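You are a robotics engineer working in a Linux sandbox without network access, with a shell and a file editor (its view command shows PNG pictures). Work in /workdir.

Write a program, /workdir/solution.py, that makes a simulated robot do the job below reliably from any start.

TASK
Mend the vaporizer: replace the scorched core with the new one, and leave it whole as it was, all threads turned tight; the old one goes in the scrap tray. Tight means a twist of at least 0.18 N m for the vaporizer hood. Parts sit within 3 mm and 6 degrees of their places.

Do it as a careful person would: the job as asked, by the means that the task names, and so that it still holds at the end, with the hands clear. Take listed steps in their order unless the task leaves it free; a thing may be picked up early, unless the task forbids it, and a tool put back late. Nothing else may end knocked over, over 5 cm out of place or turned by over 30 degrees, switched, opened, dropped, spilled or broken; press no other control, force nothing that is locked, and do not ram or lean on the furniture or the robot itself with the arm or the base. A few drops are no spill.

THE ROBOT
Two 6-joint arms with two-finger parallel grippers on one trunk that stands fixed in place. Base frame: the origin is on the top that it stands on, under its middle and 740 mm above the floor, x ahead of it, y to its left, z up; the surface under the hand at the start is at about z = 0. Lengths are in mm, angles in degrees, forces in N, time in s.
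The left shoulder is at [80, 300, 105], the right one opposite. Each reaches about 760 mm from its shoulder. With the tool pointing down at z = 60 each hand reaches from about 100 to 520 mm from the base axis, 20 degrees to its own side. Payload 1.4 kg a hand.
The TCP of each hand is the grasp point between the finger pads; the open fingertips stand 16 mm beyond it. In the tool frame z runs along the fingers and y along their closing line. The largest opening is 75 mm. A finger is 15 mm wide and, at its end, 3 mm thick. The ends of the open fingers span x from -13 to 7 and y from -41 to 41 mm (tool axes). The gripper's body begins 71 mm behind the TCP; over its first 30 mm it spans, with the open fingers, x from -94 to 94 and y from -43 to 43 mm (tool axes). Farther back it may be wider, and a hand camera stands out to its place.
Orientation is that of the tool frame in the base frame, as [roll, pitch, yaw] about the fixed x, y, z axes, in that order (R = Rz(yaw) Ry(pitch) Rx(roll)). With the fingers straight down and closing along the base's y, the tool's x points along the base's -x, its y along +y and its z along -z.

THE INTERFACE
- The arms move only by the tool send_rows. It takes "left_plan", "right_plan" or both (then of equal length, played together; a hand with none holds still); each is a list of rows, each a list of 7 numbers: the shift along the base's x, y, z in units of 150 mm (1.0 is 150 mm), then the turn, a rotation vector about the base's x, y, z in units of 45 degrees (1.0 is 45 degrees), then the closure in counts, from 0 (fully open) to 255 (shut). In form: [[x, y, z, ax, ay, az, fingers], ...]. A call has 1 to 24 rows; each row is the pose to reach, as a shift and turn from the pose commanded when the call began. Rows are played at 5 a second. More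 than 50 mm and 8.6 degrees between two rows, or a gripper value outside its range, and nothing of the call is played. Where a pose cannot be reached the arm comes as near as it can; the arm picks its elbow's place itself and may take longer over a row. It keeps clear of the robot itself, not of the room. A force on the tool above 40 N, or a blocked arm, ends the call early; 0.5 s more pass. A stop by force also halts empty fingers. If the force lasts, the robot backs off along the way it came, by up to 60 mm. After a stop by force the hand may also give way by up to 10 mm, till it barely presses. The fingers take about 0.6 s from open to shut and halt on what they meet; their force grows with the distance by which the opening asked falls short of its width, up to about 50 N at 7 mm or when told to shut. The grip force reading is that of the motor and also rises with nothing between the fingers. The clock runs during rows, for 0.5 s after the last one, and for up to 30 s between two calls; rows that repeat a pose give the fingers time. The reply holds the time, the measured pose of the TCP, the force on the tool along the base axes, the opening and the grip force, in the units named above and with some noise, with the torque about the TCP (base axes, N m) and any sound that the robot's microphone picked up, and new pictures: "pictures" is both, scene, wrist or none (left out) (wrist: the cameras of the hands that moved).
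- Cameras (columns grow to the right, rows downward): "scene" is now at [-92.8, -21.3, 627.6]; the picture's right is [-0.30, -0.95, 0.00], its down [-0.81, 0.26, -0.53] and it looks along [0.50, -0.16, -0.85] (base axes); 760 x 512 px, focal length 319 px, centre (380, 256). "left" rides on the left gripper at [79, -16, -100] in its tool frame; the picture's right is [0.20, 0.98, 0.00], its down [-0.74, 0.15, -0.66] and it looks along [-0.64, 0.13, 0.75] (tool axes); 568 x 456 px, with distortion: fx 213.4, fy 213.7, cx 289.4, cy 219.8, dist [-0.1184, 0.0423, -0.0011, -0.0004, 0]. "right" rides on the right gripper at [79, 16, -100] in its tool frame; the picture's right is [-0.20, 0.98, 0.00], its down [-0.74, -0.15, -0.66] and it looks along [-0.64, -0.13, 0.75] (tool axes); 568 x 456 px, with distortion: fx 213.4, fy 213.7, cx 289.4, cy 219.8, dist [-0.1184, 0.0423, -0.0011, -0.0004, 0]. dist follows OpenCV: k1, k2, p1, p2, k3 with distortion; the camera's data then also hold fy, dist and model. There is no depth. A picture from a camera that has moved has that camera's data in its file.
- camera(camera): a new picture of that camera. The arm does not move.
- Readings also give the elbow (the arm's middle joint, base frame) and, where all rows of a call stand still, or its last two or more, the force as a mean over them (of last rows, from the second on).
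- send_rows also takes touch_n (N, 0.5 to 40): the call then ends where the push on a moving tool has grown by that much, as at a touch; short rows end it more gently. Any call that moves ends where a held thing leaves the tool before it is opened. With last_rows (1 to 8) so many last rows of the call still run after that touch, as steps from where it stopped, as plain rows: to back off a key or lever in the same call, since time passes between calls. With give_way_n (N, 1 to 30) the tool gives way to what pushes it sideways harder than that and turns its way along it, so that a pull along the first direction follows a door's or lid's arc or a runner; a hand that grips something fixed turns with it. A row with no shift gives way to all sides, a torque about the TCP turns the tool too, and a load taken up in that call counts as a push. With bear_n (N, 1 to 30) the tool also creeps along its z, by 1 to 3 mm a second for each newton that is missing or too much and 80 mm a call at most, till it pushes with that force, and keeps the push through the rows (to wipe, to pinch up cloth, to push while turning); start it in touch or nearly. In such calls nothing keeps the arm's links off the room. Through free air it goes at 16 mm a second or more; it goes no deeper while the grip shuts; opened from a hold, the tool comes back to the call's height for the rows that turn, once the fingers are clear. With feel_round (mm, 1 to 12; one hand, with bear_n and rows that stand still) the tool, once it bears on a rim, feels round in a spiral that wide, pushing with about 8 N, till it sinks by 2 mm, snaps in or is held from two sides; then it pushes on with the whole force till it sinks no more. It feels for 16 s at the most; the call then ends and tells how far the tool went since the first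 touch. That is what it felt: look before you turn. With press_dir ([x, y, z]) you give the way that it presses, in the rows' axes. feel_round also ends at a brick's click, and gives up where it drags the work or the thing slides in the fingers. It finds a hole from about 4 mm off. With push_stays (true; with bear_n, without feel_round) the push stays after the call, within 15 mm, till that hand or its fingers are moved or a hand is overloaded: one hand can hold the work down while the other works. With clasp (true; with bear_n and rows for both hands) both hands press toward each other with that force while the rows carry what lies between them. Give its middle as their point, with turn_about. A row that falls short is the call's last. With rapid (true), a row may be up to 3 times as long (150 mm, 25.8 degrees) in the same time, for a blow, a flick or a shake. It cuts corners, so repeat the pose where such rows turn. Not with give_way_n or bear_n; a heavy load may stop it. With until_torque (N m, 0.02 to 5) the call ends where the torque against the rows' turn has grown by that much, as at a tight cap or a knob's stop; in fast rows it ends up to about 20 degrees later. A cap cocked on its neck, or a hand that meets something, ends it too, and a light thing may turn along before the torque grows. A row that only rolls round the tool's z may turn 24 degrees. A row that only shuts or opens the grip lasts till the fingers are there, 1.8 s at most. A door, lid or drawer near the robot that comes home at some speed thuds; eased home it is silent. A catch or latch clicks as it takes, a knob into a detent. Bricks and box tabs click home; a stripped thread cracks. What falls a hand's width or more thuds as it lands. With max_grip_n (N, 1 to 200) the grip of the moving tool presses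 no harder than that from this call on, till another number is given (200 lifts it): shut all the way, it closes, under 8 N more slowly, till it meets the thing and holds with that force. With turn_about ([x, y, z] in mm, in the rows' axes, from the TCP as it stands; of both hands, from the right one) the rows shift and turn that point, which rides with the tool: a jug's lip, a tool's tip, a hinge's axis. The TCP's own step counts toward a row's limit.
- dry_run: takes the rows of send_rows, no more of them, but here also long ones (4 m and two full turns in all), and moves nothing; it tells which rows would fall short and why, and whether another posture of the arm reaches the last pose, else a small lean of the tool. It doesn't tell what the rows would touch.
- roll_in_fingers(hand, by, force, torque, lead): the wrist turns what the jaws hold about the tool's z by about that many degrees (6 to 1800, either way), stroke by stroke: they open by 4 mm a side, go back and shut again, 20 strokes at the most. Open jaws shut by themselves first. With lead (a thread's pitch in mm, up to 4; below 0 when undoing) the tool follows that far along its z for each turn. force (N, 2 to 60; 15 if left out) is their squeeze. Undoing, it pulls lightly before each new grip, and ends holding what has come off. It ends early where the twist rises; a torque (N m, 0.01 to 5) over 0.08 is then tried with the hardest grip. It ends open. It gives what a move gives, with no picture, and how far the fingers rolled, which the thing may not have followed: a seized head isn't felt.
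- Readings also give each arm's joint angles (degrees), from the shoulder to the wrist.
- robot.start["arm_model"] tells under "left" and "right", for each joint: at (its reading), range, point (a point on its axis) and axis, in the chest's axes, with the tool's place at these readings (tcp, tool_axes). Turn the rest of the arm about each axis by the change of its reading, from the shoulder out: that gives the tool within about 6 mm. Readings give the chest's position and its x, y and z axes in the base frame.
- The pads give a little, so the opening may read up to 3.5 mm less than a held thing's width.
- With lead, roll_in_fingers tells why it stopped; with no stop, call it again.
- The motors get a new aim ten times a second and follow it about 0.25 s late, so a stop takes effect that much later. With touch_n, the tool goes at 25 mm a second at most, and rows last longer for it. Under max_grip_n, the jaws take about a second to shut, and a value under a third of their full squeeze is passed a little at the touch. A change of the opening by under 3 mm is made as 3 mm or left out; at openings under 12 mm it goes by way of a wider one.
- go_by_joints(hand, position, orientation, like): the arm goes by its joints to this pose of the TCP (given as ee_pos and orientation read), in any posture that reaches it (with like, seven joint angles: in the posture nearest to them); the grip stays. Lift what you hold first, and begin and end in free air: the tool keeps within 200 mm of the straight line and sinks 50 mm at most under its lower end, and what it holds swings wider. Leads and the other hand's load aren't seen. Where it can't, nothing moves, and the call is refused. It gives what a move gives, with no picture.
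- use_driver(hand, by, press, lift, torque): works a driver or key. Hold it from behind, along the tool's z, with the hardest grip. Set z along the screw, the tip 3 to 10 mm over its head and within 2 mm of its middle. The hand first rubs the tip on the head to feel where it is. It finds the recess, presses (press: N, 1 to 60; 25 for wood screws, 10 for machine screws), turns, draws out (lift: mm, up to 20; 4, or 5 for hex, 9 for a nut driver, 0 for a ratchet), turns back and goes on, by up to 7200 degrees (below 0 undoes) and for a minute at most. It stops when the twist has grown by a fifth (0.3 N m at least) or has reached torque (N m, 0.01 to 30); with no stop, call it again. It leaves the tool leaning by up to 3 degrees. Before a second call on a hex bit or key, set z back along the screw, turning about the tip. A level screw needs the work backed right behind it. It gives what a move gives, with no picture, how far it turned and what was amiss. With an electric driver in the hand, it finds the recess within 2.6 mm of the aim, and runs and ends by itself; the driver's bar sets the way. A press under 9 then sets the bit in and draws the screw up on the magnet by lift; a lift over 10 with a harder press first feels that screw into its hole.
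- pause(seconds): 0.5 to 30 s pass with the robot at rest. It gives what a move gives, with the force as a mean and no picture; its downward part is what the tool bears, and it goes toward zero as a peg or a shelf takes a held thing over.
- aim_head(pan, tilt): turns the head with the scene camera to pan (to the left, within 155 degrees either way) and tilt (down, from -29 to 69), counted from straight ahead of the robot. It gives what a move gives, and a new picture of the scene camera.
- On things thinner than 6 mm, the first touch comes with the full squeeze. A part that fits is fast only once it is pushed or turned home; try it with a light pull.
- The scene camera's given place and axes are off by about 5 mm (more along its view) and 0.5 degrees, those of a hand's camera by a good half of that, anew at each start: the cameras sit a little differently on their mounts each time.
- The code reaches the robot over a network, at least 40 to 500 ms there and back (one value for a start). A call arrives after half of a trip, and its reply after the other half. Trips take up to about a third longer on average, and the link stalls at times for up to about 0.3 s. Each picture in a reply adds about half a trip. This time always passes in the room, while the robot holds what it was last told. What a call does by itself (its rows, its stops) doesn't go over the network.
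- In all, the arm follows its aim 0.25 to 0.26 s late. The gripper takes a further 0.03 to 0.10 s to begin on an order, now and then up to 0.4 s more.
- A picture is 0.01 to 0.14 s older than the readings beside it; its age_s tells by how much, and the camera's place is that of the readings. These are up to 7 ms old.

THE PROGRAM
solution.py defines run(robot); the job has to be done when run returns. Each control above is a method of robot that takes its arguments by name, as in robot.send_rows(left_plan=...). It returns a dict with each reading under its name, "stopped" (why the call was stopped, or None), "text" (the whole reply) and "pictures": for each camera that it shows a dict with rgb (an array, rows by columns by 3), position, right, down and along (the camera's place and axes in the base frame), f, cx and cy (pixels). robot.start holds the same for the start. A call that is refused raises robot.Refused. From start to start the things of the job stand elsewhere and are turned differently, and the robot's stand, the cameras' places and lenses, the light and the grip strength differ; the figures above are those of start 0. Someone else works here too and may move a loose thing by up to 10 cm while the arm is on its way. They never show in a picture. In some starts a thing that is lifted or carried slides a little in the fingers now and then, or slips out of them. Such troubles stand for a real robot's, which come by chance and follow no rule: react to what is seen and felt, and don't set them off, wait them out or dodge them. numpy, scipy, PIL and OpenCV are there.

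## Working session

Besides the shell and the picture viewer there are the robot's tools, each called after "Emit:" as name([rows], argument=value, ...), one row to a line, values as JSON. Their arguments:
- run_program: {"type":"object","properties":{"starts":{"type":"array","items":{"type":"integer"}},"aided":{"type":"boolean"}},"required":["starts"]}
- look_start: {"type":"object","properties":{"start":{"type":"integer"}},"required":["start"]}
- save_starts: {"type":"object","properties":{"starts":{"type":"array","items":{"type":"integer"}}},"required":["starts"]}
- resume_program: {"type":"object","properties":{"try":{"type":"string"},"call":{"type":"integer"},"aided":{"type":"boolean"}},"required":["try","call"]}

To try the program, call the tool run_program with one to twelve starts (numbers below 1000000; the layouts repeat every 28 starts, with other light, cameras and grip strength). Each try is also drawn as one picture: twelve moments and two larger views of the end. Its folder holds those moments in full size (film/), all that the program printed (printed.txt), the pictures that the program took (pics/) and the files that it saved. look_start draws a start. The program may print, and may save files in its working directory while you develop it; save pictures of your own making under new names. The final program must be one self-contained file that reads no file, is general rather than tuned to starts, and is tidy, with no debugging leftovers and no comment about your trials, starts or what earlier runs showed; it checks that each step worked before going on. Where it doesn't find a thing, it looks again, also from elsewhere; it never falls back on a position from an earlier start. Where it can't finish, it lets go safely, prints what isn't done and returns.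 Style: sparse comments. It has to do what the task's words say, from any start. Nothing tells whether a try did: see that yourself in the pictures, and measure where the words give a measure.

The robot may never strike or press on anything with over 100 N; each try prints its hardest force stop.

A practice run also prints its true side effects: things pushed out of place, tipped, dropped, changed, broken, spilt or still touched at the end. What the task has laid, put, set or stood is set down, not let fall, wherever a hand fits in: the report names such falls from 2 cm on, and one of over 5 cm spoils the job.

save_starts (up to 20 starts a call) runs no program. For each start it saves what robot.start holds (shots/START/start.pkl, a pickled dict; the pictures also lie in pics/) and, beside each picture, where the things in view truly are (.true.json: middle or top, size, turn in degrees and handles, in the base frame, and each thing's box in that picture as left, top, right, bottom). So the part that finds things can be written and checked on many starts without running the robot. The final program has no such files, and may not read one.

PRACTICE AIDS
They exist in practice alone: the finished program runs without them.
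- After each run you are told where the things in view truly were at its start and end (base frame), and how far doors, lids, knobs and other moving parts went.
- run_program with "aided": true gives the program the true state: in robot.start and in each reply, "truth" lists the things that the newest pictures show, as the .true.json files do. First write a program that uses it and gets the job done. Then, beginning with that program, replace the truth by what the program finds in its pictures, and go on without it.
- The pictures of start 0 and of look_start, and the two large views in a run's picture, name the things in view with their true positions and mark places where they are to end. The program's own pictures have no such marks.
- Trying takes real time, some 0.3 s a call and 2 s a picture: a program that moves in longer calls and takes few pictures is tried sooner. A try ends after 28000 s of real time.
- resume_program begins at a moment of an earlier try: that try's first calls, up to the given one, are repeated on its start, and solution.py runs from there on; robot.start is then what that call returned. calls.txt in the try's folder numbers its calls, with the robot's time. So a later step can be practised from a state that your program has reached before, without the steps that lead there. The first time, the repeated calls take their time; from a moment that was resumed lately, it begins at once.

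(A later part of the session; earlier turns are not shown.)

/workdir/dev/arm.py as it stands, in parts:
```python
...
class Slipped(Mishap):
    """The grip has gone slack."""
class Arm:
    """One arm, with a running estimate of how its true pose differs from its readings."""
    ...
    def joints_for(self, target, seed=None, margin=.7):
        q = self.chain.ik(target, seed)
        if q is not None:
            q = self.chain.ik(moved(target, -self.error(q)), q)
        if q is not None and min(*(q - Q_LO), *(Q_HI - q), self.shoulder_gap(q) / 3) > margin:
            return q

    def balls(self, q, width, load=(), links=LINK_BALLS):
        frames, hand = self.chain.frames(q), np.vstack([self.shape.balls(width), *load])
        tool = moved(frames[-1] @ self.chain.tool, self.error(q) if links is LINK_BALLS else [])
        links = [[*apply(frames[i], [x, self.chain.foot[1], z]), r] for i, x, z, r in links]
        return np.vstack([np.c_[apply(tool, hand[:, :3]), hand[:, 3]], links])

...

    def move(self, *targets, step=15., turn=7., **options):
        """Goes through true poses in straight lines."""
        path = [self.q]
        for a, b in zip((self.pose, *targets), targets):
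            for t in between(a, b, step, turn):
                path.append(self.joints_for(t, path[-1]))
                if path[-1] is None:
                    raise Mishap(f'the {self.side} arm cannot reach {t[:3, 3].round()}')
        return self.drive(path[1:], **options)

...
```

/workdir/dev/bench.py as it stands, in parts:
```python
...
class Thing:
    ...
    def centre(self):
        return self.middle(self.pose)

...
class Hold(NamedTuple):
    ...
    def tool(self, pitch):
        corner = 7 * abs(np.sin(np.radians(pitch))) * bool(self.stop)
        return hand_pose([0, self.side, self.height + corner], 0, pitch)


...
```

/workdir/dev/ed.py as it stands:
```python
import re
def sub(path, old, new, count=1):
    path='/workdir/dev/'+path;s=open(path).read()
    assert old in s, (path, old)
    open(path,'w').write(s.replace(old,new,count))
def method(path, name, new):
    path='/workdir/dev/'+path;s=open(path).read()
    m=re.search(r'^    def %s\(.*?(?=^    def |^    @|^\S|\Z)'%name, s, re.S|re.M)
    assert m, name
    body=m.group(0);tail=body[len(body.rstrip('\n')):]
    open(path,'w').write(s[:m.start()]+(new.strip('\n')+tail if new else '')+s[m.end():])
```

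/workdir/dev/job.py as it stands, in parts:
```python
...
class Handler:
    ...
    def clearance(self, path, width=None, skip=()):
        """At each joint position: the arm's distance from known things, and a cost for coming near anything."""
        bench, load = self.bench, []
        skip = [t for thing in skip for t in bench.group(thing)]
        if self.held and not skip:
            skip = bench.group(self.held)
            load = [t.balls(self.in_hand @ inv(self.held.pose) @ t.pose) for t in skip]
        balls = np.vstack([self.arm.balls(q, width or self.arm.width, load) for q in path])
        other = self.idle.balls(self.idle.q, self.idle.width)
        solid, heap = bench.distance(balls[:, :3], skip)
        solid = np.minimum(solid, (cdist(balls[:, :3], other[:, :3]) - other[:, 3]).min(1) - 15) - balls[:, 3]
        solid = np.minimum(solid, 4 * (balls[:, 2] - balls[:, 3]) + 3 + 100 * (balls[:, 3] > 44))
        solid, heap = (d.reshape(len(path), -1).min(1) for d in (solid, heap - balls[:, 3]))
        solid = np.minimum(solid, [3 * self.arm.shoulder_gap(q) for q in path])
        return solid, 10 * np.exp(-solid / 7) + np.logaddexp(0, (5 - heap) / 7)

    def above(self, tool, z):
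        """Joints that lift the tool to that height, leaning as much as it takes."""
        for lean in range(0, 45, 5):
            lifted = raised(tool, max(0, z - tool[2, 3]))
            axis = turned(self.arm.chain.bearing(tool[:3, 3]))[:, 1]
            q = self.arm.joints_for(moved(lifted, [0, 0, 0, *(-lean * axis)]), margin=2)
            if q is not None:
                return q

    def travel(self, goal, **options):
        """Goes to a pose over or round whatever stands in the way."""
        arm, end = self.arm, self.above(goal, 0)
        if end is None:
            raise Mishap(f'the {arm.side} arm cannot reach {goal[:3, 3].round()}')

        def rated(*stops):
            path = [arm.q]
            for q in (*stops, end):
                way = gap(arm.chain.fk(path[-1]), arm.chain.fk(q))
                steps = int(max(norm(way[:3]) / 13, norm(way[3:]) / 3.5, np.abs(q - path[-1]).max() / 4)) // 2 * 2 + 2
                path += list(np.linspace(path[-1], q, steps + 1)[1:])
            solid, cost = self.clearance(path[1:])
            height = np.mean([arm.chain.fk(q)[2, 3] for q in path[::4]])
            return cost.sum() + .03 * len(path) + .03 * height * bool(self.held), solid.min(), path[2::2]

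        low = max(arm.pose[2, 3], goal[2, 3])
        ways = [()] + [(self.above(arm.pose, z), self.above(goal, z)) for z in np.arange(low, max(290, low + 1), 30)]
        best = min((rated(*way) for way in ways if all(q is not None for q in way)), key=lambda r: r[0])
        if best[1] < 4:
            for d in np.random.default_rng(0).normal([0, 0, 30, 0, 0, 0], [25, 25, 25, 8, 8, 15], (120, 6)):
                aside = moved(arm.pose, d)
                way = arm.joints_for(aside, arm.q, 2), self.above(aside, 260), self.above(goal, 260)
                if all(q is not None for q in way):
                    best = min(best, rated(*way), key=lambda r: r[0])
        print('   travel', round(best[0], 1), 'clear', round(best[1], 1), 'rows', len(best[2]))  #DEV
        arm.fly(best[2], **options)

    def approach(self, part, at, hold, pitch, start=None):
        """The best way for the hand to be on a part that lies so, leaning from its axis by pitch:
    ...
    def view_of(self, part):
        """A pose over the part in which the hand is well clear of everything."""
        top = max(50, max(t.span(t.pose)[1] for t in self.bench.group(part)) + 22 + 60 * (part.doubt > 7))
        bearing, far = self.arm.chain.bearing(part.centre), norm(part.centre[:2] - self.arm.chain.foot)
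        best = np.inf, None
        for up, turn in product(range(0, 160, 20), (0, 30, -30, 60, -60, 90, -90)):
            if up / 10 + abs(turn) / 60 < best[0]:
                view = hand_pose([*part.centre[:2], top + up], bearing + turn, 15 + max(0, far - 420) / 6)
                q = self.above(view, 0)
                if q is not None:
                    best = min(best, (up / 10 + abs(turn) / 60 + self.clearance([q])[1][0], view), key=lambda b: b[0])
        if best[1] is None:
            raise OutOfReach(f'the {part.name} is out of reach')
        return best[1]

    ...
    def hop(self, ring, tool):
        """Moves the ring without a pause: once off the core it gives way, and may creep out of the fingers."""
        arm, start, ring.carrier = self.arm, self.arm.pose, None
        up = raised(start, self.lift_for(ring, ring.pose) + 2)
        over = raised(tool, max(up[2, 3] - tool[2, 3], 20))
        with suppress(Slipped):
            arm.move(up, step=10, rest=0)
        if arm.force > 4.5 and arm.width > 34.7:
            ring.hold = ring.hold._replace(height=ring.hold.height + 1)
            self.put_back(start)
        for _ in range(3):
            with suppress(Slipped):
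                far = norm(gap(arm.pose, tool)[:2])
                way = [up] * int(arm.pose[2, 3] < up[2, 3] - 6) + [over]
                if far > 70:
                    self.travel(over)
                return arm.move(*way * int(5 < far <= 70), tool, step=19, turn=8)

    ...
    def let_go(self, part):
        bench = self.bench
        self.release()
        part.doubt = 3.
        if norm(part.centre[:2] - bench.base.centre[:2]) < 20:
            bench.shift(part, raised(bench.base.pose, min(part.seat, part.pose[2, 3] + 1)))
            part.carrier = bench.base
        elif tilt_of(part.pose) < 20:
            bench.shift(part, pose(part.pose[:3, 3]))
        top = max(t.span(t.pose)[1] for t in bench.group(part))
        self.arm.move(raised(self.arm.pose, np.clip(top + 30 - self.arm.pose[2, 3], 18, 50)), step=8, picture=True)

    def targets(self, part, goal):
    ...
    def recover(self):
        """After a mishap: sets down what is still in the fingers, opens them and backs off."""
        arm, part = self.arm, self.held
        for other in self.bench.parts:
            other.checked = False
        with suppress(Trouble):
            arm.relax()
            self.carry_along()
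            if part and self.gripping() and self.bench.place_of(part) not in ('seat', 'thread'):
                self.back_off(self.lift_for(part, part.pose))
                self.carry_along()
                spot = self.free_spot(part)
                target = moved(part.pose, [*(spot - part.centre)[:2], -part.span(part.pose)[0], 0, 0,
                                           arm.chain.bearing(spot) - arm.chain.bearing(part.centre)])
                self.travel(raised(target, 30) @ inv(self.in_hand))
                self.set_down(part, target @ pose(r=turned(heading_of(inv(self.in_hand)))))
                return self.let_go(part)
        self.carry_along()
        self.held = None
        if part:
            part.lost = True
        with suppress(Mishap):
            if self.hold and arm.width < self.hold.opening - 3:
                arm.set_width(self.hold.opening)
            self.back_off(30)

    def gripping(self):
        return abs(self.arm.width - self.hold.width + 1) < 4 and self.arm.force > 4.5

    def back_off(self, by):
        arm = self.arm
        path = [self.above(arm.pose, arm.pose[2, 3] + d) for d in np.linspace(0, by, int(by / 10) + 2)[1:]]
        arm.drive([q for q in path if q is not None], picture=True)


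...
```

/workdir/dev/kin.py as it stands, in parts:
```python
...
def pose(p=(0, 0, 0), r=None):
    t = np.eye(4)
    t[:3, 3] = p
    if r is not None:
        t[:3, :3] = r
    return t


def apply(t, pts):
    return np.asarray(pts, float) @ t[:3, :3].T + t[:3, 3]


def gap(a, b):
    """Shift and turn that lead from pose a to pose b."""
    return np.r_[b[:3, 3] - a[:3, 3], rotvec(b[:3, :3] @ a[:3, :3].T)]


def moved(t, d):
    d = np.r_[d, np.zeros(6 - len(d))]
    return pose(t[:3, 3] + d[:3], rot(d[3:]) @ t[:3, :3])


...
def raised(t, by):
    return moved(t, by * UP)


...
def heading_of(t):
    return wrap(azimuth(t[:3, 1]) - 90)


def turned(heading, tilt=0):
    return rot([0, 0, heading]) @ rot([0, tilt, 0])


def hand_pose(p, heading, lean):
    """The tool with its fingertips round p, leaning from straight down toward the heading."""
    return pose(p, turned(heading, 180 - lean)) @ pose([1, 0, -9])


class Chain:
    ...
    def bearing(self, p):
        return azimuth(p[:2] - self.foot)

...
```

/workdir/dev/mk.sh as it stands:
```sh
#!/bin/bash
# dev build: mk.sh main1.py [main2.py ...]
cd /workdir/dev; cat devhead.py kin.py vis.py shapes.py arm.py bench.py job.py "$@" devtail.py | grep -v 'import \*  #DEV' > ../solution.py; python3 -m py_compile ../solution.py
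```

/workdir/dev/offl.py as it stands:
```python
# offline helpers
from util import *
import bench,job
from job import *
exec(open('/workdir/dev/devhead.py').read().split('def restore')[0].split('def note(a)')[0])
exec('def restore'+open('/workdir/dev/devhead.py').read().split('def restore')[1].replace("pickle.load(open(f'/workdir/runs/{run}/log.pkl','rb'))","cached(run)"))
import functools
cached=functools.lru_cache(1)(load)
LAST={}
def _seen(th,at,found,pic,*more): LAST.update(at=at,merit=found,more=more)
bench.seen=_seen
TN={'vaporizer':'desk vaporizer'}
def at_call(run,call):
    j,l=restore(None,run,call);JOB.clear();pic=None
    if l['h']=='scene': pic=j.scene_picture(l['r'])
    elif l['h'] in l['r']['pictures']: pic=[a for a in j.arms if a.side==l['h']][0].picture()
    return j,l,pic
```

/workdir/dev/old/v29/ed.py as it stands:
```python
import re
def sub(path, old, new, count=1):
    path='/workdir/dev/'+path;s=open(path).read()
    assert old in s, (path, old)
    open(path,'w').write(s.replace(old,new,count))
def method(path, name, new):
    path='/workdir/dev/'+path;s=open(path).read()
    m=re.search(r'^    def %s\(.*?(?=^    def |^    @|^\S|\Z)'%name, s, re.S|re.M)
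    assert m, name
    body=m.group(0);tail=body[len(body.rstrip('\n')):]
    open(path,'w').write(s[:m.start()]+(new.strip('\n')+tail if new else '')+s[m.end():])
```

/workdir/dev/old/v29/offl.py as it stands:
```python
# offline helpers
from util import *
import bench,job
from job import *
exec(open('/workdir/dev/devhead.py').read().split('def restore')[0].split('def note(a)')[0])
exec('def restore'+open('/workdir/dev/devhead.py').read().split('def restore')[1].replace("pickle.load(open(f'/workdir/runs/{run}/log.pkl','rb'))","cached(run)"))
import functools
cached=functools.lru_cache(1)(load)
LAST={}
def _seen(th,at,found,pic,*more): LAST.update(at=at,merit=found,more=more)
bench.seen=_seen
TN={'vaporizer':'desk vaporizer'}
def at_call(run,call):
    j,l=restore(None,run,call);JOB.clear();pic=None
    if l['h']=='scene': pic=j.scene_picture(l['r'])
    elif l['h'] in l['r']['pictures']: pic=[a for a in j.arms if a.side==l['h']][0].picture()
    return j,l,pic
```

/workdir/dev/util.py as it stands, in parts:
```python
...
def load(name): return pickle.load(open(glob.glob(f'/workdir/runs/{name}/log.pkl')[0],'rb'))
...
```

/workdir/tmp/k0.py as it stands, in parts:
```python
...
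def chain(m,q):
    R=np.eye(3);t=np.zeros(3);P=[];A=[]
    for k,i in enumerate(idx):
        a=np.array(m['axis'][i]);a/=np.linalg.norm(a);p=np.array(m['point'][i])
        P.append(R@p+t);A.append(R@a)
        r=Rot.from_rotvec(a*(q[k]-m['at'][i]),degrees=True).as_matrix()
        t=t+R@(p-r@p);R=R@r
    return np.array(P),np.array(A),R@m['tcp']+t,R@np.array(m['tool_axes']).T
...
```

```bash
cd /workdir; cat > tmp/ed1.py <<'E'
from ed import *
sub('arm.py',"    def balls(self, q, width",'''    def joints_near(self, target, seed=None, margin=2., give=40.):
        """Joints for the pose, with the tool leaning outward by up to `give` degrees more if it has to."""
        axis = turned(self.chain.bearing(target[:3, 3]))[:, 1]
        for lean in (0, 1, 2.5, *range(5, int(give) + 1, 5)):
            q = self.joints_for(moved(target, [0, 0, 0, *(-lean * axis)]), seed, margin)
            if q is not None:
                return q

    def balls(self, q, width''')
sub('arm.py',"step=15., turn=7., **options","step=15., turn=7., give=2.5, **options")
sub('arm.py',"path.append(self.joints_for(t, path[-1]))","path.append(self.joints_near(t, path[-1], .7, give))")
method('job.py','above','''    def above(self, tool, z):
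        return self.arm.joints_near(raised(tool, max(0, z - tool[2, 3])))
''')
sub('job.py',"tool, step=19, turn=8)","tool, step=19, turn=8, give=15)")
sub('job.py',"arm.move(up, step=10, rest=0)","arm.move(up, step=10, give=5, rest=0)")
sub('job.py',"18, 50)), step=8, picture=True)","18, 50)), step=8, give=10, picture=True)")
method('job.py','back_off','''    def back_off(self, by):
        self.arm.move(raised(self.arm.pose, by), step=8, give=30, picture=True)
''')
sub('job.py',"self.arm.move(raised(self.arm.pose, np.clip(top + 30 - self.arm.pose[2, 3], 18, 50)), step=8, give=10, picture=True)","self.back_off(np.clip(top + 30 - self.arm.pose[2, 3], 18, 50))")
sub('job.py','''        for up, turn in product(range(0, 160, 20), (0, 30, -30, 60, -60, 90, -90)):
            if up / 10 + abs(turn) / 60 < best[0]:
                view = hand_pose([*part.centre[:2], top + up], bearing + turn, 15 + max(0, far - 420) / 6)
                q = self.above(view, 0)
                if q is not None:
                    best = min(best, (up / 10 + abs(turn) / 60 + self.clearance([q])[1][0], view), key=lambda b: b[0])
''','''        for up, turn, lean in product(range(0, 160, 20), (0, 30, -30, 60, -60, 90, -90), (0, 15)):
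            price = up / 10 + abs(turn) / 60 + lean / 30
            view = hand_pose([*part.centre[:2], top + up], bearing + turn, 15 + lean + max(0, far - 420) / 6)
            q = self.arm.joints_near(view) if price < best[0] else None
            if q is not None:
                best = min(best, (price + self.clearance([q])[1][0], view), key=lambda b: b[0])
''')
sub('job.py',"self.arm, self.above(goal, 0)","self.arm, self.arm.joints_near(goal)")
sub('job.py',"np.logaddexp(0, (5 - heap) / 7)","2 * np.logaddexp(0, (8 - heap) / 7)")
E
./py tmp/ed1.py; cat tmp/p1.py; ./py tmp/p1.py 030_start161:193:mouth:seat 030_start161:193:mouth:aside 030_start161:206:mouth:seat 030_start142:72:ring:aside 030_start139:73:old:tray | grep -v MOVED
```

```text
from offl import *
import time
for a in sys.argv[1:]:
    run,call,name,goal=a.split(':');j,l,pic=at_call(run,int(call));b=j.bench;th=getattr(b,name)
    b.find(th,pic);t0=time.time();print(a,th.centre,tilt_of(th.pose),wrap(azimuth(th.pose[:3,2])-j.arm.chain.bearing(th.centre)),b.place_of(th))
    j.plan(th,DEEP if name=='ring' and b.place_of(th)!='seat' else [th.hold],j.targets(th,goal));print('view',j.view_of(th)[:3,3],heading_of(j.view_of(th)),time.time()-t0)
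030_start161:193:mouth:seat [427.95 245.51  13.1 ] 99.36354097332658 166.9421936082532 aside
   plan mouthpiece inf None
view [426.74 248.58  59.1 ] -68.42324359586533 0.7981071472167969
030_start161:193:mouth:aside [427.95 245.51  13.1 ] 99.36354097332658 166.9421936082532 aside
   plan mouthpiece 43.1 (37, np.int64(-104), np.float64(-21.0), np.float64(-157.0), np.float64(98.0), array([219.48,  11.34,  16.59]))
view [426.74 248.58  59.1 ] -68.42324359586533 1.197777509689331
030_start161:206:mouth:seat [404.73 208.42  12.35] 98.34192032291324 -80.22271693222584 aside
   plan mouthpiece 3.1 (37, np.int64(84), np.float64(-95.0), np.float64(12.0), np.float64(0.0), array([241.62, 273.39, 146.  ]))
view [401.54 209.27  58.43] -14.876765931388775 0.8142309188842773
030_start142:72:ring:aside [403.35 184.77  92.97] 1.2169399016353752 21.66401600039211 seat
   plan seal ring 9.2 (8.3, 2, np.float64(-19.0), np.float64(-24.0), np.float64(0.0), array([427.32, 139.37,  58.2 ]))
view [400.23 185.82 148.79] -18.55138098542278 1.7014150619506836
030_start139:73:old:tray [311.65 322.55  84.69] 0.7304418302664161 -20.849292962746574 seat
   plan scorched core 4.2 (35.5, 28, np.float64(5.0), np.float64(-53.0), np.float64(0.0), array([ 388.43, -139.77,    4.  ]))
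view [308.37 322.25 135.76] 5.119781364616529 1.5383951663970947
```

```bash
cd /workdir; sed -i "s/else \[th.hold\],/else th.fallen if tilt_of(th.pose)>40 else [th.hold],/" tmp/p1.py; ./py tmp/p1.py 030_start161:193:mouth:aside 030_start161:206:mouth:seat | grep -v MOVED; cat dev/x12.py | head -50; for s in 21; do python3 - <<E
import json,glob
for s in range(40):
    T=json.load(open(glob.glob(f'/workdir/shots/{s}/pics/*scene*.true.json')[0]))['things']
    m=[t for t in T if t['name']=='mouthpiece']
    if not m or m[0]['centre'][2]<150: print(s,m)
E
done
```

```text
030_start161:193:mouth:aside [427.95 245.51  13.1 ] 99.36354097332658 166.9421936082532 aside
   plan mouthpiece 45.0 (23, np.int64(-96), np.float64(-21.0), np.float64(-157.0), np.float64(98.0), array([219.48,  11.34,  16.59]))
view [426.74 248.58  59.1 ] -68.42324359586533 1.4403064250946045
030_start161:206:mouth:seat [404.73 208.42  12.35] 98.34192032291324 -80.22271693222584 aside
   plan mouthpiece 9.1 (23, np.int64(68), np.float64(-95.0), np.float64(12.0), np.float64(0.0), array([241.62, 273.39, 146.  ]))
view [401.54 209.27  58.43] -14.876765931388775 0.9157702922821045
def run(robot):
    j=Job(robot);JOB.append(j);b=j.bench;j.survey();a=j.arm
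    rng=np.random.default_rng(int(abs(j.head.sum()*1000)))
    for th in (b.tray,b.new):
        if th.lost: j.search(th)
    j.scene(np.r_[a.chain.foot+[280,0],0])
    for p in (b.hood,b.chamber): j.bring(p,'aside')
    lift=j.lift;j.axis_under=lambda p:(.7*b.old.centre+.3*b.base.centre)[:2]
    def lift2(part):
        if not j.hold.stop: return lift(part)
        j.lift_step=rng.choice([10,16,45]);pre=(j.hold.height,j.lift_step,a.force,a.pose[2,3].round(1),tilt_of(part.pose).round())
        try: lift(part)
        finally:
            t=thing(a.reply,'seal ring');print('>> PULL',*pre,'->',a.width,a.force,t and (round(a.pose[2,3]-t['centre'][2],1),t['tilt']))
    j.lift=lift2
    try:
        for k in range(3):
            j.bring(b.ring,'aside')
            if k<2: j.bring(b.ring,'seat')
    except Trouble as t: print('>> TROUBLE',t)
    def shots(part):
        TAG[0]='data '+part.name;robot.pause(seconds=3);LOG.append(dict(LOG[-1],tag='pause'))
        j.scene(part.centre);T=[thing(LOG[-1]['r'],t.name) for t in b.group(part)]
        j.travel(j.lookout(np.clip(a.chain.bearing(part.centre),-70,70)),picture=True);T=[thing(a.reply,t.name) or x for t,x in zip(b.group(part),T)]
        j.scene(part.centre);T=[thing(LOG[-1]['r'],t.name) or x for t,x in zip(b.group(part),T)]
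        for th,t in zip(b.group(part),T):
            print('>> FELL',th.name,part.centre.round(),t and (t['centre'],t['tilt']))
            if t and 150<norm(t['centre'][:2]-a.chain.foot)<520 and t['centre'][2]>0:
                with suppress(Mishap):
                    j.travel(j.clear_of_things(hand_pose([*t['centre'][:2],max(50,t['foot_top_z'][1]+22)],a.chain.bearing(np.array(t['centre'])),20)),picture=True);j.observe()
    for part in (b.old,b.new,b.chamber,b.hood):
        TAG[0]='drop'
        try:
            j.look_at(part);j.hold,pitch,s,e=j.plan(part,[part.hold],j.targets(part,'seat'));j.reach_for(part,pitch,s);j.grip(part);j.lift(part)
            w=rng.choice([.1,.3,.6,1]);xy=w*j.free_spot(part,[a])[:2]+(1-w)*b.base.centre[:2]
            j.travel(j.tool_for(pose([*xy,(110 if w<.7 else 60)],e[:3,:3])),picture=True);j.check_hold();j.held=None;part.lost=True
            a.set_width(74);TAG[0]='data '+part.name;j.back_off(30);shots(part)
        except (Trouble,TypeError) as t: print('>> TROUBLE',t);j.recover()
    print('END')
21 [{'name': 'mouthpiece', 'centre': [432.0, 242.0, 11.0], 'size': [28.0, 24.0, 54.0], 'yaw': -113.0, 'tilt': 100, 'foot_top_z': [-5.0, 28.0], 'box': [341, 198, 359, 217]}]
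```

```bash
cd /workdir; cat > tmp/q.py <<'E'
from offl import *
import io,contextlib
run='030_start161'
F=pose([515-4,480+3,0],turned(-106))
board=apply(F,[[x,-96+.5*z,z] for x in np.linspace(-210,210,85) for z in np.linspace(0,265,54)])
with contextlib.redirect_stdout(io.StringIO()): j,l,pic=at_call(run,192)
b=j.bench;p=b.mouth;h=p.fallen[0];T=j.targets(p,'aside');print([(round(c),t[:3,3].round()) for c,t in T])
for lean in range(-30,61,8):
    pitch=lean-98;c,s=j.approach(p,p.pose,h,pitch)
    if s is None: print(lean,c);continue
    q=j.arm.joints_for(s@h.tool(pitch));B=j.arm.balls(q,46);d=(cdist(B[:,:3],board).min(1)-B[:,3]).min()
    E=[j.approach(p,t,h,pitch,s) for _,t in T]
    print(lean,round(c,1),'true',d.round(),[(round(e[0],1),e[1] is not None and heading_of(e[1]).round()) for e in E])
E
./py tmp/q.py | sed 's/np.float64//g'
```

```text
[(0, array([244.,  22.,   0.])), (2, array([241.,  22.,   1.])), (4, array([239.,  22.,   1.])), (33, array([217.,  22.,  17.]))]
-30 inf
-22 inf
-14 inf
-6 9.1 true 7.0 [(inf, False), (inf, False), (inf, False), ((2.6), (-157.0))]
2 8.9 true 5.0 [(inf, False), (inf, False), (inf, False), ((2.5), (-157.0))]
10 10.4 true -2.0 [(inf, False), (inf, False), (inf, False), ((2.6), (-157.0))]
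18 13.4 true -9.0 [(inf, False), (inf, False), (inf, False), ((2.6), (-157.0))]
26 inf
34 inf
42 inf
50 inf
58 inf
```

```bash
cd /workdir; for f in runs/02[4-9]*/out.txt runs/030*/out.txt; do grep -B12 -A14 "^MISHAP.*left the tool" $f | grep -v "resid\|sight\|plan\|travel" | awk -v f=$f '/left the tool/&&/^[0-9]/&&!/ring/{print "==",f; print p2; print p1; print; on=1; next} on&&/fit/{print; on=0} /^[0-9]/{p2=p1;p1=$0}' ; done | sed 's/F \[[^]]*\] //; s/lag \[[^]]*\] //; s/  */ /g' | cut -c1-110
```

```text
== runs/024_start12/out.txt
44 hood>aside [285.8 -97.6 155.8] Mz -0.02 w 53.1 33.3
45 hood>aside [281.4 -96.9 153.9] Mz 0.02 w 53.1 33.0
46 hood>aside [281.4 -97.1 224.4] Mz 0.04 w 24.3 0.1 stopped in row 13 (right hand): the held thing left the t
 fit vaporizer hood 0.77 [284.5 -93.7 119.1] tilt 0.3 moved [ 1.5 -0.7 0.1] ERR [ 1.5 -0.7 0.1] ttilt 0
== runs/029_start125/out.txt
77 core>tray [ 313.1 -141.1 109.9] Mz 0.02 w 44.3 0.2
78 core>tray [ 312.7 -140.7 107.3] Mz 0.02 w 23.0 24.8
79 core>tray [ 312.4 -141.5 125.8] Mz -0.03 w 7.9 0.0 stopped in row 5 (right hand): the held thing left the t
 fit scorched core 1.58 any 1 [ 316.9 -138.4 87.8] tilt 1.3 moved [ 1.7 1.4 -16.9]
== runs/029_start131/out.txt
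91 core>seat [ 450.9 -145.5 46. ] Mz 0.02 w 22.8 21.4
92 core>seat [ 450.3 -145.6 71. ] Mz -0.01 w 22.8 22.0
93 core>seat [ 449.3 -146.3 186.6] Mz 0.03 w 6.2 0.0 heard: thud stopped in row 6 (right hand): the held thing
 fit new core 0.95 any 1 [ 477.8 -202.4 19.8] tilt 110.2 moved [ 23.7 -57.9 -143.2]
== runs/029_start133/out.txt
41 hood>aside [239. 274.3 148.1] Mz -0.03 w 53.6 33.2
42 hood>aside [238.6 274.2 157. ] Mz 0.0 w 53.6 33.5
43 hood>aside [239.2 273.9 192. ] Mz -0.02 w 36.9 0.0 stopped in row 7 (left hand): the held thing left the to
 fit vaporizer hood 2.2 any 1 [244.2 273.4 117.6] tilt 0.3 moved [ 2.8 0.1 -46.7]
== runs/029_start135/out.txt
134 hood>seat [ 313.8 -205.3 74.7] Mz -0.01 w 52.9 34.1
135 hood>seat [ 310.6 -206.5 95. ] Mz -0.05 w 52.9 34.1
136 hood>seat [ 321.9 -202. 175.3] Mz 0.04 w 24.3 0.0 stopped in row 4 (right hand): the held thing left the t
 fit vaporizer hood 2.55 any 1 [ 308.9 -206.7 47.1] tilt 0.0 moved [ -15.2 -5.9 -101.2]
== runs/030_start142/out.txt
54 chamber>aside [400.5 185.8 121.6] Mz 0.05 w 36.3 25.5
55 chamber>aside [399.6 186.3 138.8] Mz 0.01 w 36.3 25.5
56 chamber>aside [353.7 209.2 178.1] Mz 0.06 w 6.8 0.1 stopped in row 5 (left hand): the held thing left the t
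 fit herb chamber 7.85 any 2 [405. 183.9 114.8] tilt 0.6 moved [ 48.8 -25.3 -56.4] ERR [2. 2.9 0.8] ttilt 0
== runs/030_start158/out.txt
119 hood>seat [275.5 409.9 74.9] Mz -0.02 w 53.6 33.1
120 hood>seat [272.3 408.2 98.8] Mz 0.04 w 53.6 32.9
121 hood>seat [285.3 415. 173.2] Mz 0.03 w 17.7 0.0 stopped in row 4 (left hand): the held thing left the tool
 fit vaporizer hood 6.26 any 2 [269.8 411.9 47. ] tilt 0.0 moved [ -19.2 -5.4 -101.3] ERR [-1.2 -0.1 -1. ] tti
```

```bash
cd /workdir/dev; cat > x14.py <<'E'
# dev extra: lets go of parts on the way
_send=Arm.send;DROPS={};PICK=[None]
def send(self,commands,picture=False,**o):
    j=JOB[0];b=j.bench
    if 'rng' not in DROPS:
        rng=DROPS['rng']=np.random.default_rng(int(abs(j.head.sum()*1000)))
        K=[(b.hood,'aside'),(b.chamber,'aside'),(b.old,'tray'),(b.new,'seat'),(b.ring,'seat'),(b.chamber,'seat'),(b.hood,'seat')]
        for i in rng.choice(len(K),NDROP,replace=False):
            p,g=K[i];DROPS[p,g]=rng.uniform(20,90)+(30 if (p,g)==K[0] else 0)
    if not j.held: PICK[0]=self.cmd.copy()
    key=j.held,TAG[0].split('>')[-1]
    if key in DROPS:
        far=[i for i,c in enumerate(commands) if norm(c[:3,3]-PICK[0][:3,3])>DROPS[key]]
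        if far:
            d=DROPS.pop(key);_send(self,commands[:far[0]+1]);c=self.closure
            print('DROP',key[0].name.split()[-1],key[1],gap(PICK[0],self.cmd)[:3].round())
            self.closure=255*(1-min(self.width+14,75)/75)
            with suppress(Slipped): _send(self,[self.cmd]*2)
            self.closure=c
            with suppress(Slipped): _send(self,[self.cmd]*2)
            if not j.gripping(): raise Slipped('injected')
            commands=commands[far[0]:]
    return _send(self,commands,picture,**o)
Arm.send=send;NDROP=2
E
./mk.sh x14.py
```

```text
(no output)
```

Emit:
run_program(starts=[144,145,147,148,149,151,152,153,156,170,167,189], aided=true)

```text
start 144: the program ran to its end; ended at 2322 s after 591 calls; force stops 0; side effects: none; picture: runs/031_start144/film.png
truly, at the start (base frame, mm): desk vaporizer middle [182.0, -177.0, 38.0], turned -78.0 degrees; new core middle [315.0, -31.0, 20.0], turned -176.0 degrees; mouthpiece middle [182.0, -177.0, 173.0], turned -78.0 degrees; vaporizer hood middle [182.0, -177.0, 110.0], turned -78.0 degrees; scrap tray inside top [230.0, -413.0, 4.0], turned -77.0 degrees; leaflet middle [529.0, 182.0, 133.0], turned -78.0 degrees; scrap tray middle [230.0, -413.0, 11.0], turned -77.0 degrees; tissue box middle [620.0, -380.0, 63.0], turned -71.0 degrees; vape box middle [620.0, -590.0, 11.0], turned -56.0 degrees
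truly, at the end (base frame, mm): desk vaporizer middle [182.0, -177.0, 38.0], turned -78.0 degrees; new core middle [181.0, -178.0, 85.0], turned -175.0 degrees; seal ring middle [182.0, -178.0, 92.0], turned -78.0 degrees; herb chamber middle [181.0, -179.0, 114.0], turned -78.0 degrees; screen cap middle [181.0, -179.0, 133.0], turned -78.0 degrees; mouthpiece middle [404.0, -181.0, 11.0], turned -48.0 degrees; vaporizer hood middle [341.0, -165.0, 48.0], turned -52.0 degrees; scorched core middle [228.0, -415.0, 24.0], turned -157.0 degrees; scrap tray inside top [230.0, -413.0, 4.0], turned -77.0 degrees; scrap tray middle [230.0, -413.0, 11.0], turned -77.0 degrees; leaflet middle [529.0, 182.0, 133.0], turned -78.0 degrees; tissue box middle [621.0, -388.0, 63.0], turned -67.0 degrees
cpu 847 reach: mouthpiece cannot be made out | reach: mouthpiece cannot be taken from where it is | reach: mouthpiece cannot be made out | reach: mouthpiece cannot be taken from where it is | reach: mouthpiece cannot be made out | reach: mouthpiece cannot be taken from where it is | reach: mouthpiece cannot be made out | reach: mouthpiece cannot be taken from where it is | Stopped: mouthpiece is nowhere to be seen |

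start 145: the program ran to its end; ended at 1722 s after 462 calls; force stops 0; side effects: vape stem on the floor; vape chamber is still touched; vape screen is still touched; picture: runs/031_start145/film.png
truly, at the start (base frame, mm): desk vaporizer middle [247.0, -109.0, 38.0], turned -145.0 degrees; new core middle [405.0, -88.0, 20.0], turned -81.0 degrees; mouthpiece middle [247.0, -109.0, 173.0], turned -145.0 degrees; vaporizer hood middle [247.0, -109.0, 110.0], turned -145.0 degrees; scrap tray inside top [414.0, -356.0, 4.0], turned -108.0 degrees; scrap tray middle [414.0, -356.0, 11.0], turned -108.0 degrees; tissue box middle [670.0, -330.0, 63.0], turned -71.0 degrees; leaflet middle [585.0, 61.0, 133.0], turned -89.0 degrees; vape box middle [670.0, -540.0, 11.0], turned -56.0 degrees
truly, at the end (base frame, mm): desk vaporizer middle [247.0, -109.0, 38.0], turned -145.0 degrees; new core middle [258.0, -49.0, 78.0], turned 47.0 degrees; seal ring middle [258.0, -49.0, 63.0], turned 118.0 degrees; herb chamber middle [239.0, 453.0, 237.0], turned -6.0 degrees; screen cap middle [245.0, 459.0, 254.0], turned -4.0 degrees; mouthpiece middle [-318.0, 935.0, -729.0], turned -169.0 degrees; vaporizer hood middle [168.0, 25.0, 48.0], turned -93.0 degrees; scorched core middle [415.0, -356.0, 24.0], turned 160.0 degrees; scrap tray inside top [414.0, -356.0, 4.0], turned -108.0 degrees; scrap tray middle [414.0, -356.0, 11.0], turned -108.0 degrees
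cpu 649 RETRY new core | reach: mouthpiece cannot be made out | reach: mouthpiece is out of reach | reach: mouthpiece cannot be taken from where it is | fingers missed mouthpiece | reach: mouthpiece is out of reach | reach: mouthpiece cannot be made out | reach: mouthpiece is out of reach | Stopped: screen cap is nowhere to be seen |

start 147: the program ran to its end; ended at 1041 s after 336 calls; force stops 0; side effects: none; picture: runs/031_start147/film.png
truly, at the start (base frame, mm): desk vaporizer middle [305.0, -177.0, 38.0], turned 9.0 degrees; new core middle [468.0, -396.0, 20.0], turned 54.0 degrees; mouthpiece middle [305.0, -177.0, 173.0], turned 9.0 degrees; vaporizer hood middle [305.0, -177.0, 110.0], turned 9.0 degrees; scrap tray inside top [541.0, -284.0, 4.0], turned 132.0 degrees; scrap tray middle [541.0, -284.0, 11.0], turned 132.0 degrees; leaflet middle [457.0, 68.0, 133.0], turned -49.0 degrees; tissue box middle [778.0, -184.0, 63.0], turned -26.0 degrees
truly, at the end (base frame, mm): desk vaporizer middle [306.0, -177.0, 38.0], turned 9.0 degrees; mouthpiece middle [117.0, -157.0, 11.0], turned 101.0 degrees; vaporizer hood middle [306.0, -177.0, 110.0], turned 174.0 degrees; scorched core middle [541.0, -283.0, 24.0], turned -15.0 degrees; scrap tray inside top [541.0, -284.0, 4.0], turned 132.0 degrees; leaflet middle [457.0, 68.0, 133.0], turned -49.0 degrees; scrap tray middle [541.0, -284.0, 11.0], turned 132.0 degrees
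cpu 156 injected | right arm fell short | right arm fell short | right arm fell short | right arm fell short | right arm fell short | right arm fell short | right arm fell short | Stopped: mouthpiece could not be moved |

start 148: the program ran to its end; ended at 595 s after 214 calls; force stops 0; side effects: none; picture: runs/031_start148/film.png
truly, at the start (base frame, mm): desk vaporizer middle [281.0, -132.0, 38.0], turned -93.0 degrees; new core middle [404.0, -218.0, 20.0], turned -66.0 degrees; mouthpiece middle [281.0, -132.0, 173.0], turned -93.0 degrees; vaporizer hood middle [281.0, -132.0, 110.0], turned -93.0 degrees; scrap tray inside top [457.0, -376.0, 4.0], turned -104.0 degrees; scrap tray middle [457.0, -376.0, 11.0], turned -104.0 degrees; tissue box middle [670.0, -330.0, 63.0], turned -71.0 degrees; leaflet middle [610.0, 51.0, 133.0], turned -97.0 degrees; vape box middle [670.0, -540.0, 11.0], turned -56.0 degrees
truly, at the end (base frame, mm): desk vaporizer middle [281.0, -132.0, 38.0], turned -93.0 degrees; mouthpiece middle [281.0, -132.0, 173.0], turned -64.0 degrees; vaporizer hood middle [281.0, -132.0, 110.0], turned -64.0 degrees; scorched core middle [458.0, -374.0, 24.0], turned -143.0 degrees; scrap tray inside top [457.0, -376.0, 4.0], turned -104.0 degrees; leaflet middle [610.0, 51.0, 133.0], turned -97.0 degrees; scrap tray middle [457.0, -376.0, 11.0], turned -104.0 degrees
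cpu 75 DROP chamber aside [ 2.  1. 49.] | injected | DROP ring seat [ 4.  3. 56.] | injected | DONE |

start 149: the program ran to its end; ended at 528 s after 190 calls; force stops 0; side effects: none; picture: runs/031_start149/film.png
truly, at the start (base frame, mm): desk vaporizer middle [305.0, -175.0, 38.0], turned -148.0 degrees; new core middle [394.0, -336.0, 20.0], turned -81.0 degrees; mouthpiece middle [305.0, -175.0, 173.0], turned -148.0 degrees; vaporizer hood middle [305.0, -175.0, 110.0], turned -148.0 degrees; scrap tray inside top [341.0, -503.0, 4.0], turned 113.0 degrees; scrap tray middle [341.0, -503.0, 11.0], turned 113.0 degrees; leaflet middle [605.0, -122.0, 133.0], turned -84.0 degrees; tissue box middle [670.0, -530.0, 63.0], turned -71.0 degrees
truly, at the end (base frame, mm): desk vaporizer middle [305.0, -175.0, 38.0], turned -148.0 degrees; new core middle [394.0, -336.0, 20.0], turned -81.0 degrees; seal ring middle [304.0, -176.0, 92.0], turned -148.0 degrees; herb chamber middle [304.0, -176.0, 114.0], turned -148.0 degrees; screen cap middle [303.0, -176.0, 133.0], turned -146.0 degrees; mouthpiece middle [385.0, 107.0, 11.0], turned 122.0 degrees; vaporizer hood middle [314.0, 186.0, 27.0], turned -30.0 degrees; scorched core middle [305.0, -175.0, 85.0], turned -148.0 degrees; scrap tray inside top [341.0, -503.0, 4.0], turned 113.0 degrees; scrap tray middle [341.0, -503.0, 11.0], turned 113.0 degrees
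cpu 97 something came along with part | something came along with part | something came along with part | something came along with part | something came along with part | something came along with part | something came along with part | something came along with part | Stopped: vaporizer hood could not be moved |

start 151: the program ran to its end; ended at 614 s after 209 calls; force stops 0; side effects: none; picture: runs/031_start151/film.png
truly, at the start (base frame, mm): desk vaporizer middle [293.0, -172.0, 38.0], turned -41.0 degrees; new core middle [274.0, -307.0, 20.0], turned -104.0 degrees; mouthpiece middle [293.0, -172.0, 173.0], turned -41.0 degrees; vaporizer hood middle [293.0, -172.0, 110.0], turned -41.0 degrees; scrap tray inside top [344.0, -490.0, 4.0], turned 53.0 degrees; scrap tray middle [344.0, -490.0, 11.0], turned 53.0 degrees; leaflet middle [590.0, 15.0, 133.0], turned -94.0 degrees; tissue box middle [670.0, -530.0, 63.0], turned -71.0 degrees
truly, at the end (base frame, mm): desk vaporizer middle [291.0, -172.0, 38.0], turned -42.0 degrees; mouthpiece middle [292.0, -171.0, 173.0], turned -21.0 degrees; vaporizer hood middle [291.0, -172.0, 110.0], turned -20.0 degrees; scorched core middle [346.0, -492.0, 24.0], turned -102.0 degrees; scrap tray inside top [344.0, -490.0, 4.0], turned 53.0 degrees; scrap tray middle [344.0, -490.0, 11.0], turned 53.0 degrees; leaflet middle [590.0, 15.0, 133.0], turned -94.0 degrees
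cpu 73 DROP chamber aside [ 1.  3. 77.] | injected | DROP ring seat [ 5.  4. 55.] | injected | DONE |

start 152: the program ran to its end; ended at 1685 s after 467 calls; force stops 0; side effects: vape stem on the floor; picture: runs/031_start152/film.png
truly, at the start (base frame, mm): desk vaporizer middle [283.0, -93.0, 38.0], turned -109.0 degrees; new core middle [184.0, -340.0, 20.0], turned -18.0 degrees; mouthpiece middle [283.0, -93.0, 173.0], turned -109.0 degrees; vaporizer hood middle [283.0, -93.0, 110.0], turned -109.0 degrees; scrap tray inside top [405.0, -281.0, 4.0], turned -85.0 degrees; scrap tray middle [405.0, -281.0, 11.0], turned -85.0 degrees; leaflet middle [537.0, 283.0, 133.0], turned -83.0 degrees; tissue box middle [670.0, -330.0, 63.0], turned -71.0 degrees; vape box middle [670.0, -540.0, 11.0], turned -56.0 degrees
truly, at the end (base frame, mm): desk vaporizer middle [283.0, -93.0, 38.0], turned -109.0 degrees; vaporizer hood middle [283.0, -93.0, 110.0], turned -109.0 degrees; scorched core middle [416.0, -284.0, 24.0], turned -154.0 degrees; scrap tray inside top [405.0, -281.0, 4.0], turned -85.0 degrees; scrap tray middle [405.0, -281.0, 11.0], turned -85.0 degrees; leaflet middle [537.0, 283.0, 133.0], turned -83.0 degrees
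cpu 482 reach: mouthpiece cannot be taken from where it is | reach: mouthpiece is out of reach | reach: mouthpiece cannot be taken from where it is | reach: mouthpiece cannot be taken from where it is | reach: mouthpiece cannot be taken from where it is | reach: mouthpiece cannot be taken from where it is | reach: mouthpiece cannot be taken from where it is | reach: mouthpiece cannot be taken from where it is | Stopped: mouthpiece could not be moved |

start 153: the program ran to its end; ended at 628 s after 219 calls; force stops 0; side effects: none; picture: runs/031_start153/film.png
truly, at the start (base frame, mm): desk vaporizer middle [317.0, -137.0, 38.0], turned -51.0 degrees; new core middle [268.0, -311.0, 20.0], turned -159.0 degrees; mouthpiece middle [317.0, -137.0, 173.0], turned -51.0 degrees; vaporizer hood middle [317.0, -137.0, 110.0], turned -51.0 degrees; scrap tray inside top [487.0, -389.0, 4.0], turned -97.0 degrees; scrap tray middle [487.0, -389.0, 11.0], turned -97.0 degrees; leaflet middle [519.0, 208.0, 133.0], turned -70.0 degrees; tissue box middle [670.0, -330.0, 63.0], turned -71.0 degrees; vape box middle [670.0, -540.0, 11.0], turned -56.0 degrees
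truly, at the end (base frame, mm): desk vaporizer middle [317.0, -137.0, 38.0], turned -51.0 degrees; mouthpiece middle [317.0, -137.0, 173.0], turned -29.0 degrees; vaporizer hood middle [317.0, -137.0, 110.0], turned -21.0 degrees; scorched core middle [490.0, -389.0, 24.0], turned -92.0 degrees; scrap tray inside top [487.0, -389.0, 4.0], turned -97.0 degrees; leaflet middle [519.0, 208.0, 133.0], turned -70.0 degrees; scrap tray middle [487.0, -389.0, 11.0], turned -97.0 degrees
cpu 96 DROP chamber seat [11.  1. 75.] | injected | DROP hood seat [ 1.  2. 34.] | injected | DONE |

start 156: the program ran to its end; ended at 731 s after 267 calls; force stops 0; side effects: none; picture: runs/031_start156/film.png
truly, at the start (base frame, mm): desk vaporizer middle [202.0, 192.0, 38.0], turned -75.0 degrees; new core middle [347.0, 213.0, 20.0], turned 20.0 degrees; mouthpiece middle [202.0, 192.0, 173.0], turned -75.0 degrees; vaporizer hood middle [202.0, 192.0, 110.0], turned -75.0 degrees; scrap tray inside top [211.0, -86.0, 4.0], turned -4.0 degrees; vape box middle [570.0, -240.0, 11.0], turned -56.0 degrees; leaflet middle [471.0, 573.0, 133.0], turned -78.0 degrees; scrap tray middle [211.0, -86.0, 11.0], turned -4.0 degrees; tissue box middle [570.0, -30.0, 63.0], turned -71.0 degrees; flower tin middle [570.0, -590.0, 23.0], turned -125.0 degrees
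truly, at the end (base frame, mm): desk vaporizer middle [203.0, 195.0, 38.0], turned -78.0 degrees; mouthpiece middle [203.0, 195.0, 173.0], turned -8.0 degrees; vaporizer hood middle [203.0, 195.0, 110.0], turned -56.0 degrees; scorched core middle [214.0, -87.0, 24.0], turned -104.0 degrees; scrap tray inside top [211.0, -86.0, 4.0], turned -4.0 degrees; vape box middle [570.0, -240.0, 11.0], turned -56.0 degrees; scrap tray middle [211.0, -86.0, 11.0], turned -4.0 degrees; leaflet middle [471.0, 573.0, 133.0], turned -78.0 degrees; tissue box middle [570.0, -30.0, 63.0], turned -71.0 degrees; flower tin middle [570.0, -590.0, 23.0], turned -125.0 degrees
cpu 88 DROP hood aside [-6. -1. 79.] | injected | DROP core seat [ 3. -1. 52.] | injected | DONE |

start 170: the program ran to its end; ended at 577 s after 148 calls; force stops 0; side effects: vape core old was dropped, not set down; picture: runs/031_start170/film.png
truly, at the start (base frame, mm): desk vaporizer middle [403.0, 181.0, 38.0], turned -105.0 degrees; new core middle [259.0, 128.0, 20.0], turned -161.0 degrees; mouthpiece middle [403.0, 181.0, 173.0], turned -105.0 degrees; vaporizer hood middle [403.0, 181.0, 110.0], turned -105.0 degrees; scrap tray inside top [348.0, -134.0, 4.0], turned -134.0 degrees; scrap tray middle [348.0, -134.0, 11.0], turned -134.0 degrees; leaflet middle [614.0, 415.0, 133.0], turned -86.0 degrees; vape box middle [670.0, -340.0, 11.0], turned -56.0 degrees; tissue box middle [670.0, -130.0, 63.0], turned -71.0 degrees
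truly, at the end (base frame, mm): desk vaporizer middle [403.0, 181.0, 38.0], turned -105.0 degrees; new core middle [259.0, 128.0, 20.0], turned -161.0 degrees; seal ring middle [428.0, 137.0, 63.0], turned -107.0 degrees; herb chamber middle [268.0, 245.0, 17.0], turned -100.0 degrees; screen cap middle [268.0, 245.0, 36.0], turned -97.0 degrees; mouthpiece middle [373.0, 365.0, 111.0], turned -47.0 degrees; vaporizer hood middle [373.0, 364.0, 48.0], turned -47.0 degrees; scorched core middle [704.0, 142.0, 18.0], turned -114.0 degrees; scrap tray inside top [348.0, -134.0, 4.0], turned -134.0 degrees; scrap tray middle [348.0, -134.0, 11.0], turned -134.0 degrees; leaflet middle [630.0, 413.0, 133.0], turned -82.0 degrees
cpu 133 arm was blocked | arm was blocked | reach: scorched core cannot be taken from where it is | reach: scorched core cannot be taken from where it is | reach: scorched core cannot be taken from where it is | reach: scorched core cannot be taken from where it is | reach: scorched core cannot be taken from where it is | reach: scorched core cannot be taken from where it is | Stopped: scorched core could not be moved |

start 167: the program ran to its end; ended at 702 s after 252 calls; force stops 0; side effects: none; picture: runs/031_start167/film.png
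truly, at the start (base frame, mm): desk vaporizer middle [316.0, 325.0, 38.0], turned -75.0 degrees; new core middle [349.0, 149.0, 20.0], turned 169.0 degrees; mouthpiece middle [316.0, 325.0, 173.0], turned -74.0 degrees; vaporizer hood middle [316.0, 325.0, 110.0], turned -75.0 degrees; scrap tray inside top [385.0, -134.0, 4.0], turned -66.0 degrees; scrap tray middle [385.0, -134.0, 11.0], turned -66.0 degrees; leaflet middle [553.0, 492.0, 133.0], turned -89.0 degrees; vape box middle [670.0, -240.0, 11.0], turned -56.0 degrees; tissue box middle [670.0, -30.0, 63.0], turned -71.0 degrees; flower tin middle [670.0, -590.0, 23.0], turned -125.0 degrees
truly, at the end (base frame, mm): desk vaporizer middle [313.0, 327.0, 38.0], turned -78.0 degrees; mouthpiece middle [313.0, 327.0, 173.0], turned -45.0 degrees; vaporizer hood middle [313.0, 327.0, 110.0], turned -46.0 degrees; scorched core middle [388.0, -138.0, 24.0], turned 171.0 degrees; scrap tray inside top [385.0, -134.0, 4.0], turned -66.0 degrees; leaflet middle [553.0, 492.0, 133.0], turned -89.0 degrees; scrap tray middle [385.0, -134.0, 11.0], turned -66.0 degrees; aroma pod middle [385.0, -785.0, 24.0], turned -90.0 degrees
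cpu 87 DROP chamber aside [ 3.  0. 39.] | injected | DROP core tray [ 1.  0. 60.] | injected | DONE |

start 189: the program ran to its end; ended at 772 s after 271 calls; force stops 0; side effects: none; picture: runs/031_start189/film.png
truly, at the start (base frame, mm): desk vaporizer middle [247.0, 272.0, 38.0], turned -133.0 degrees; new core middle [177.0, 131.0, 20.0], turned -143.0 degrees; screen cap middle [248.0, 272.0, 133.0], turned -133.0 degrees; mouthpiece middle [432.0, 242.0, 11.0], turned -113.0 degrees; vaporizer hood middle [247.0, 272.0, 110.0], turned -132.0 degrees; scrap tray inside top [339.0, -127.0, 4.0], turned -56.0 degrees; scrap tray middle [339.0, -127.0, 11.0], turned -56.0 degrees; vape box middle [620.0, -240.0, 11.0], turned -56.0 degrees; leaflet middle [515.0, 480.0, 133.0], turned -106.0 degrees; tissue box middle [620.0, -30.0, 63.0], turned -71.0 degrees; flower tin middle [620.0, -590.0, 23.0], turned -125.0 degrees
truly, at the end (base frame, mm): desk vaporizer middle [246.0, 272.0, 38.0], turned -133.0 degrees; mouthpiece middle [246.0, 272.0, 173.0], turned 102.0 degrees; vaporizer hood middle [246.0, 272.0, 110.0], turned -109.0 degrees; scorched core middle [343.0, -129.0, 24.0], turned -178.0 degrees; scrap tray inside top [339.0, -127.0, 4.0], turned -56.0 degrees; leaflet middle [563.0, 470.0, 133.0], turned -94.0 degrees; aroma pod middle [335.0, -785.0, 24.0], turned -90.0 degrees; scrap tray middle [339.0, -127.0, 11.0], turned -56.0 degrees
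cpu 91 DROP ring seat [10. -1. 80.] | injected | arm was blocked | MOVED leaflet [516.0, 483.0, 133.0] [543.0, 471.0, 133.0] -106.0 -99.0 | MOVED leaflet [543.0, 471.0, 133.0] [549.0, 470.0, 133.0] -99.0 -97.0 | MOVED leaflet [549.0, 470.0, 133.0] [563.0, 470.0, 133.0] -97.0 -94.0 | vaporizer is not where it was | vaporizer is not where it was | DONE |
```

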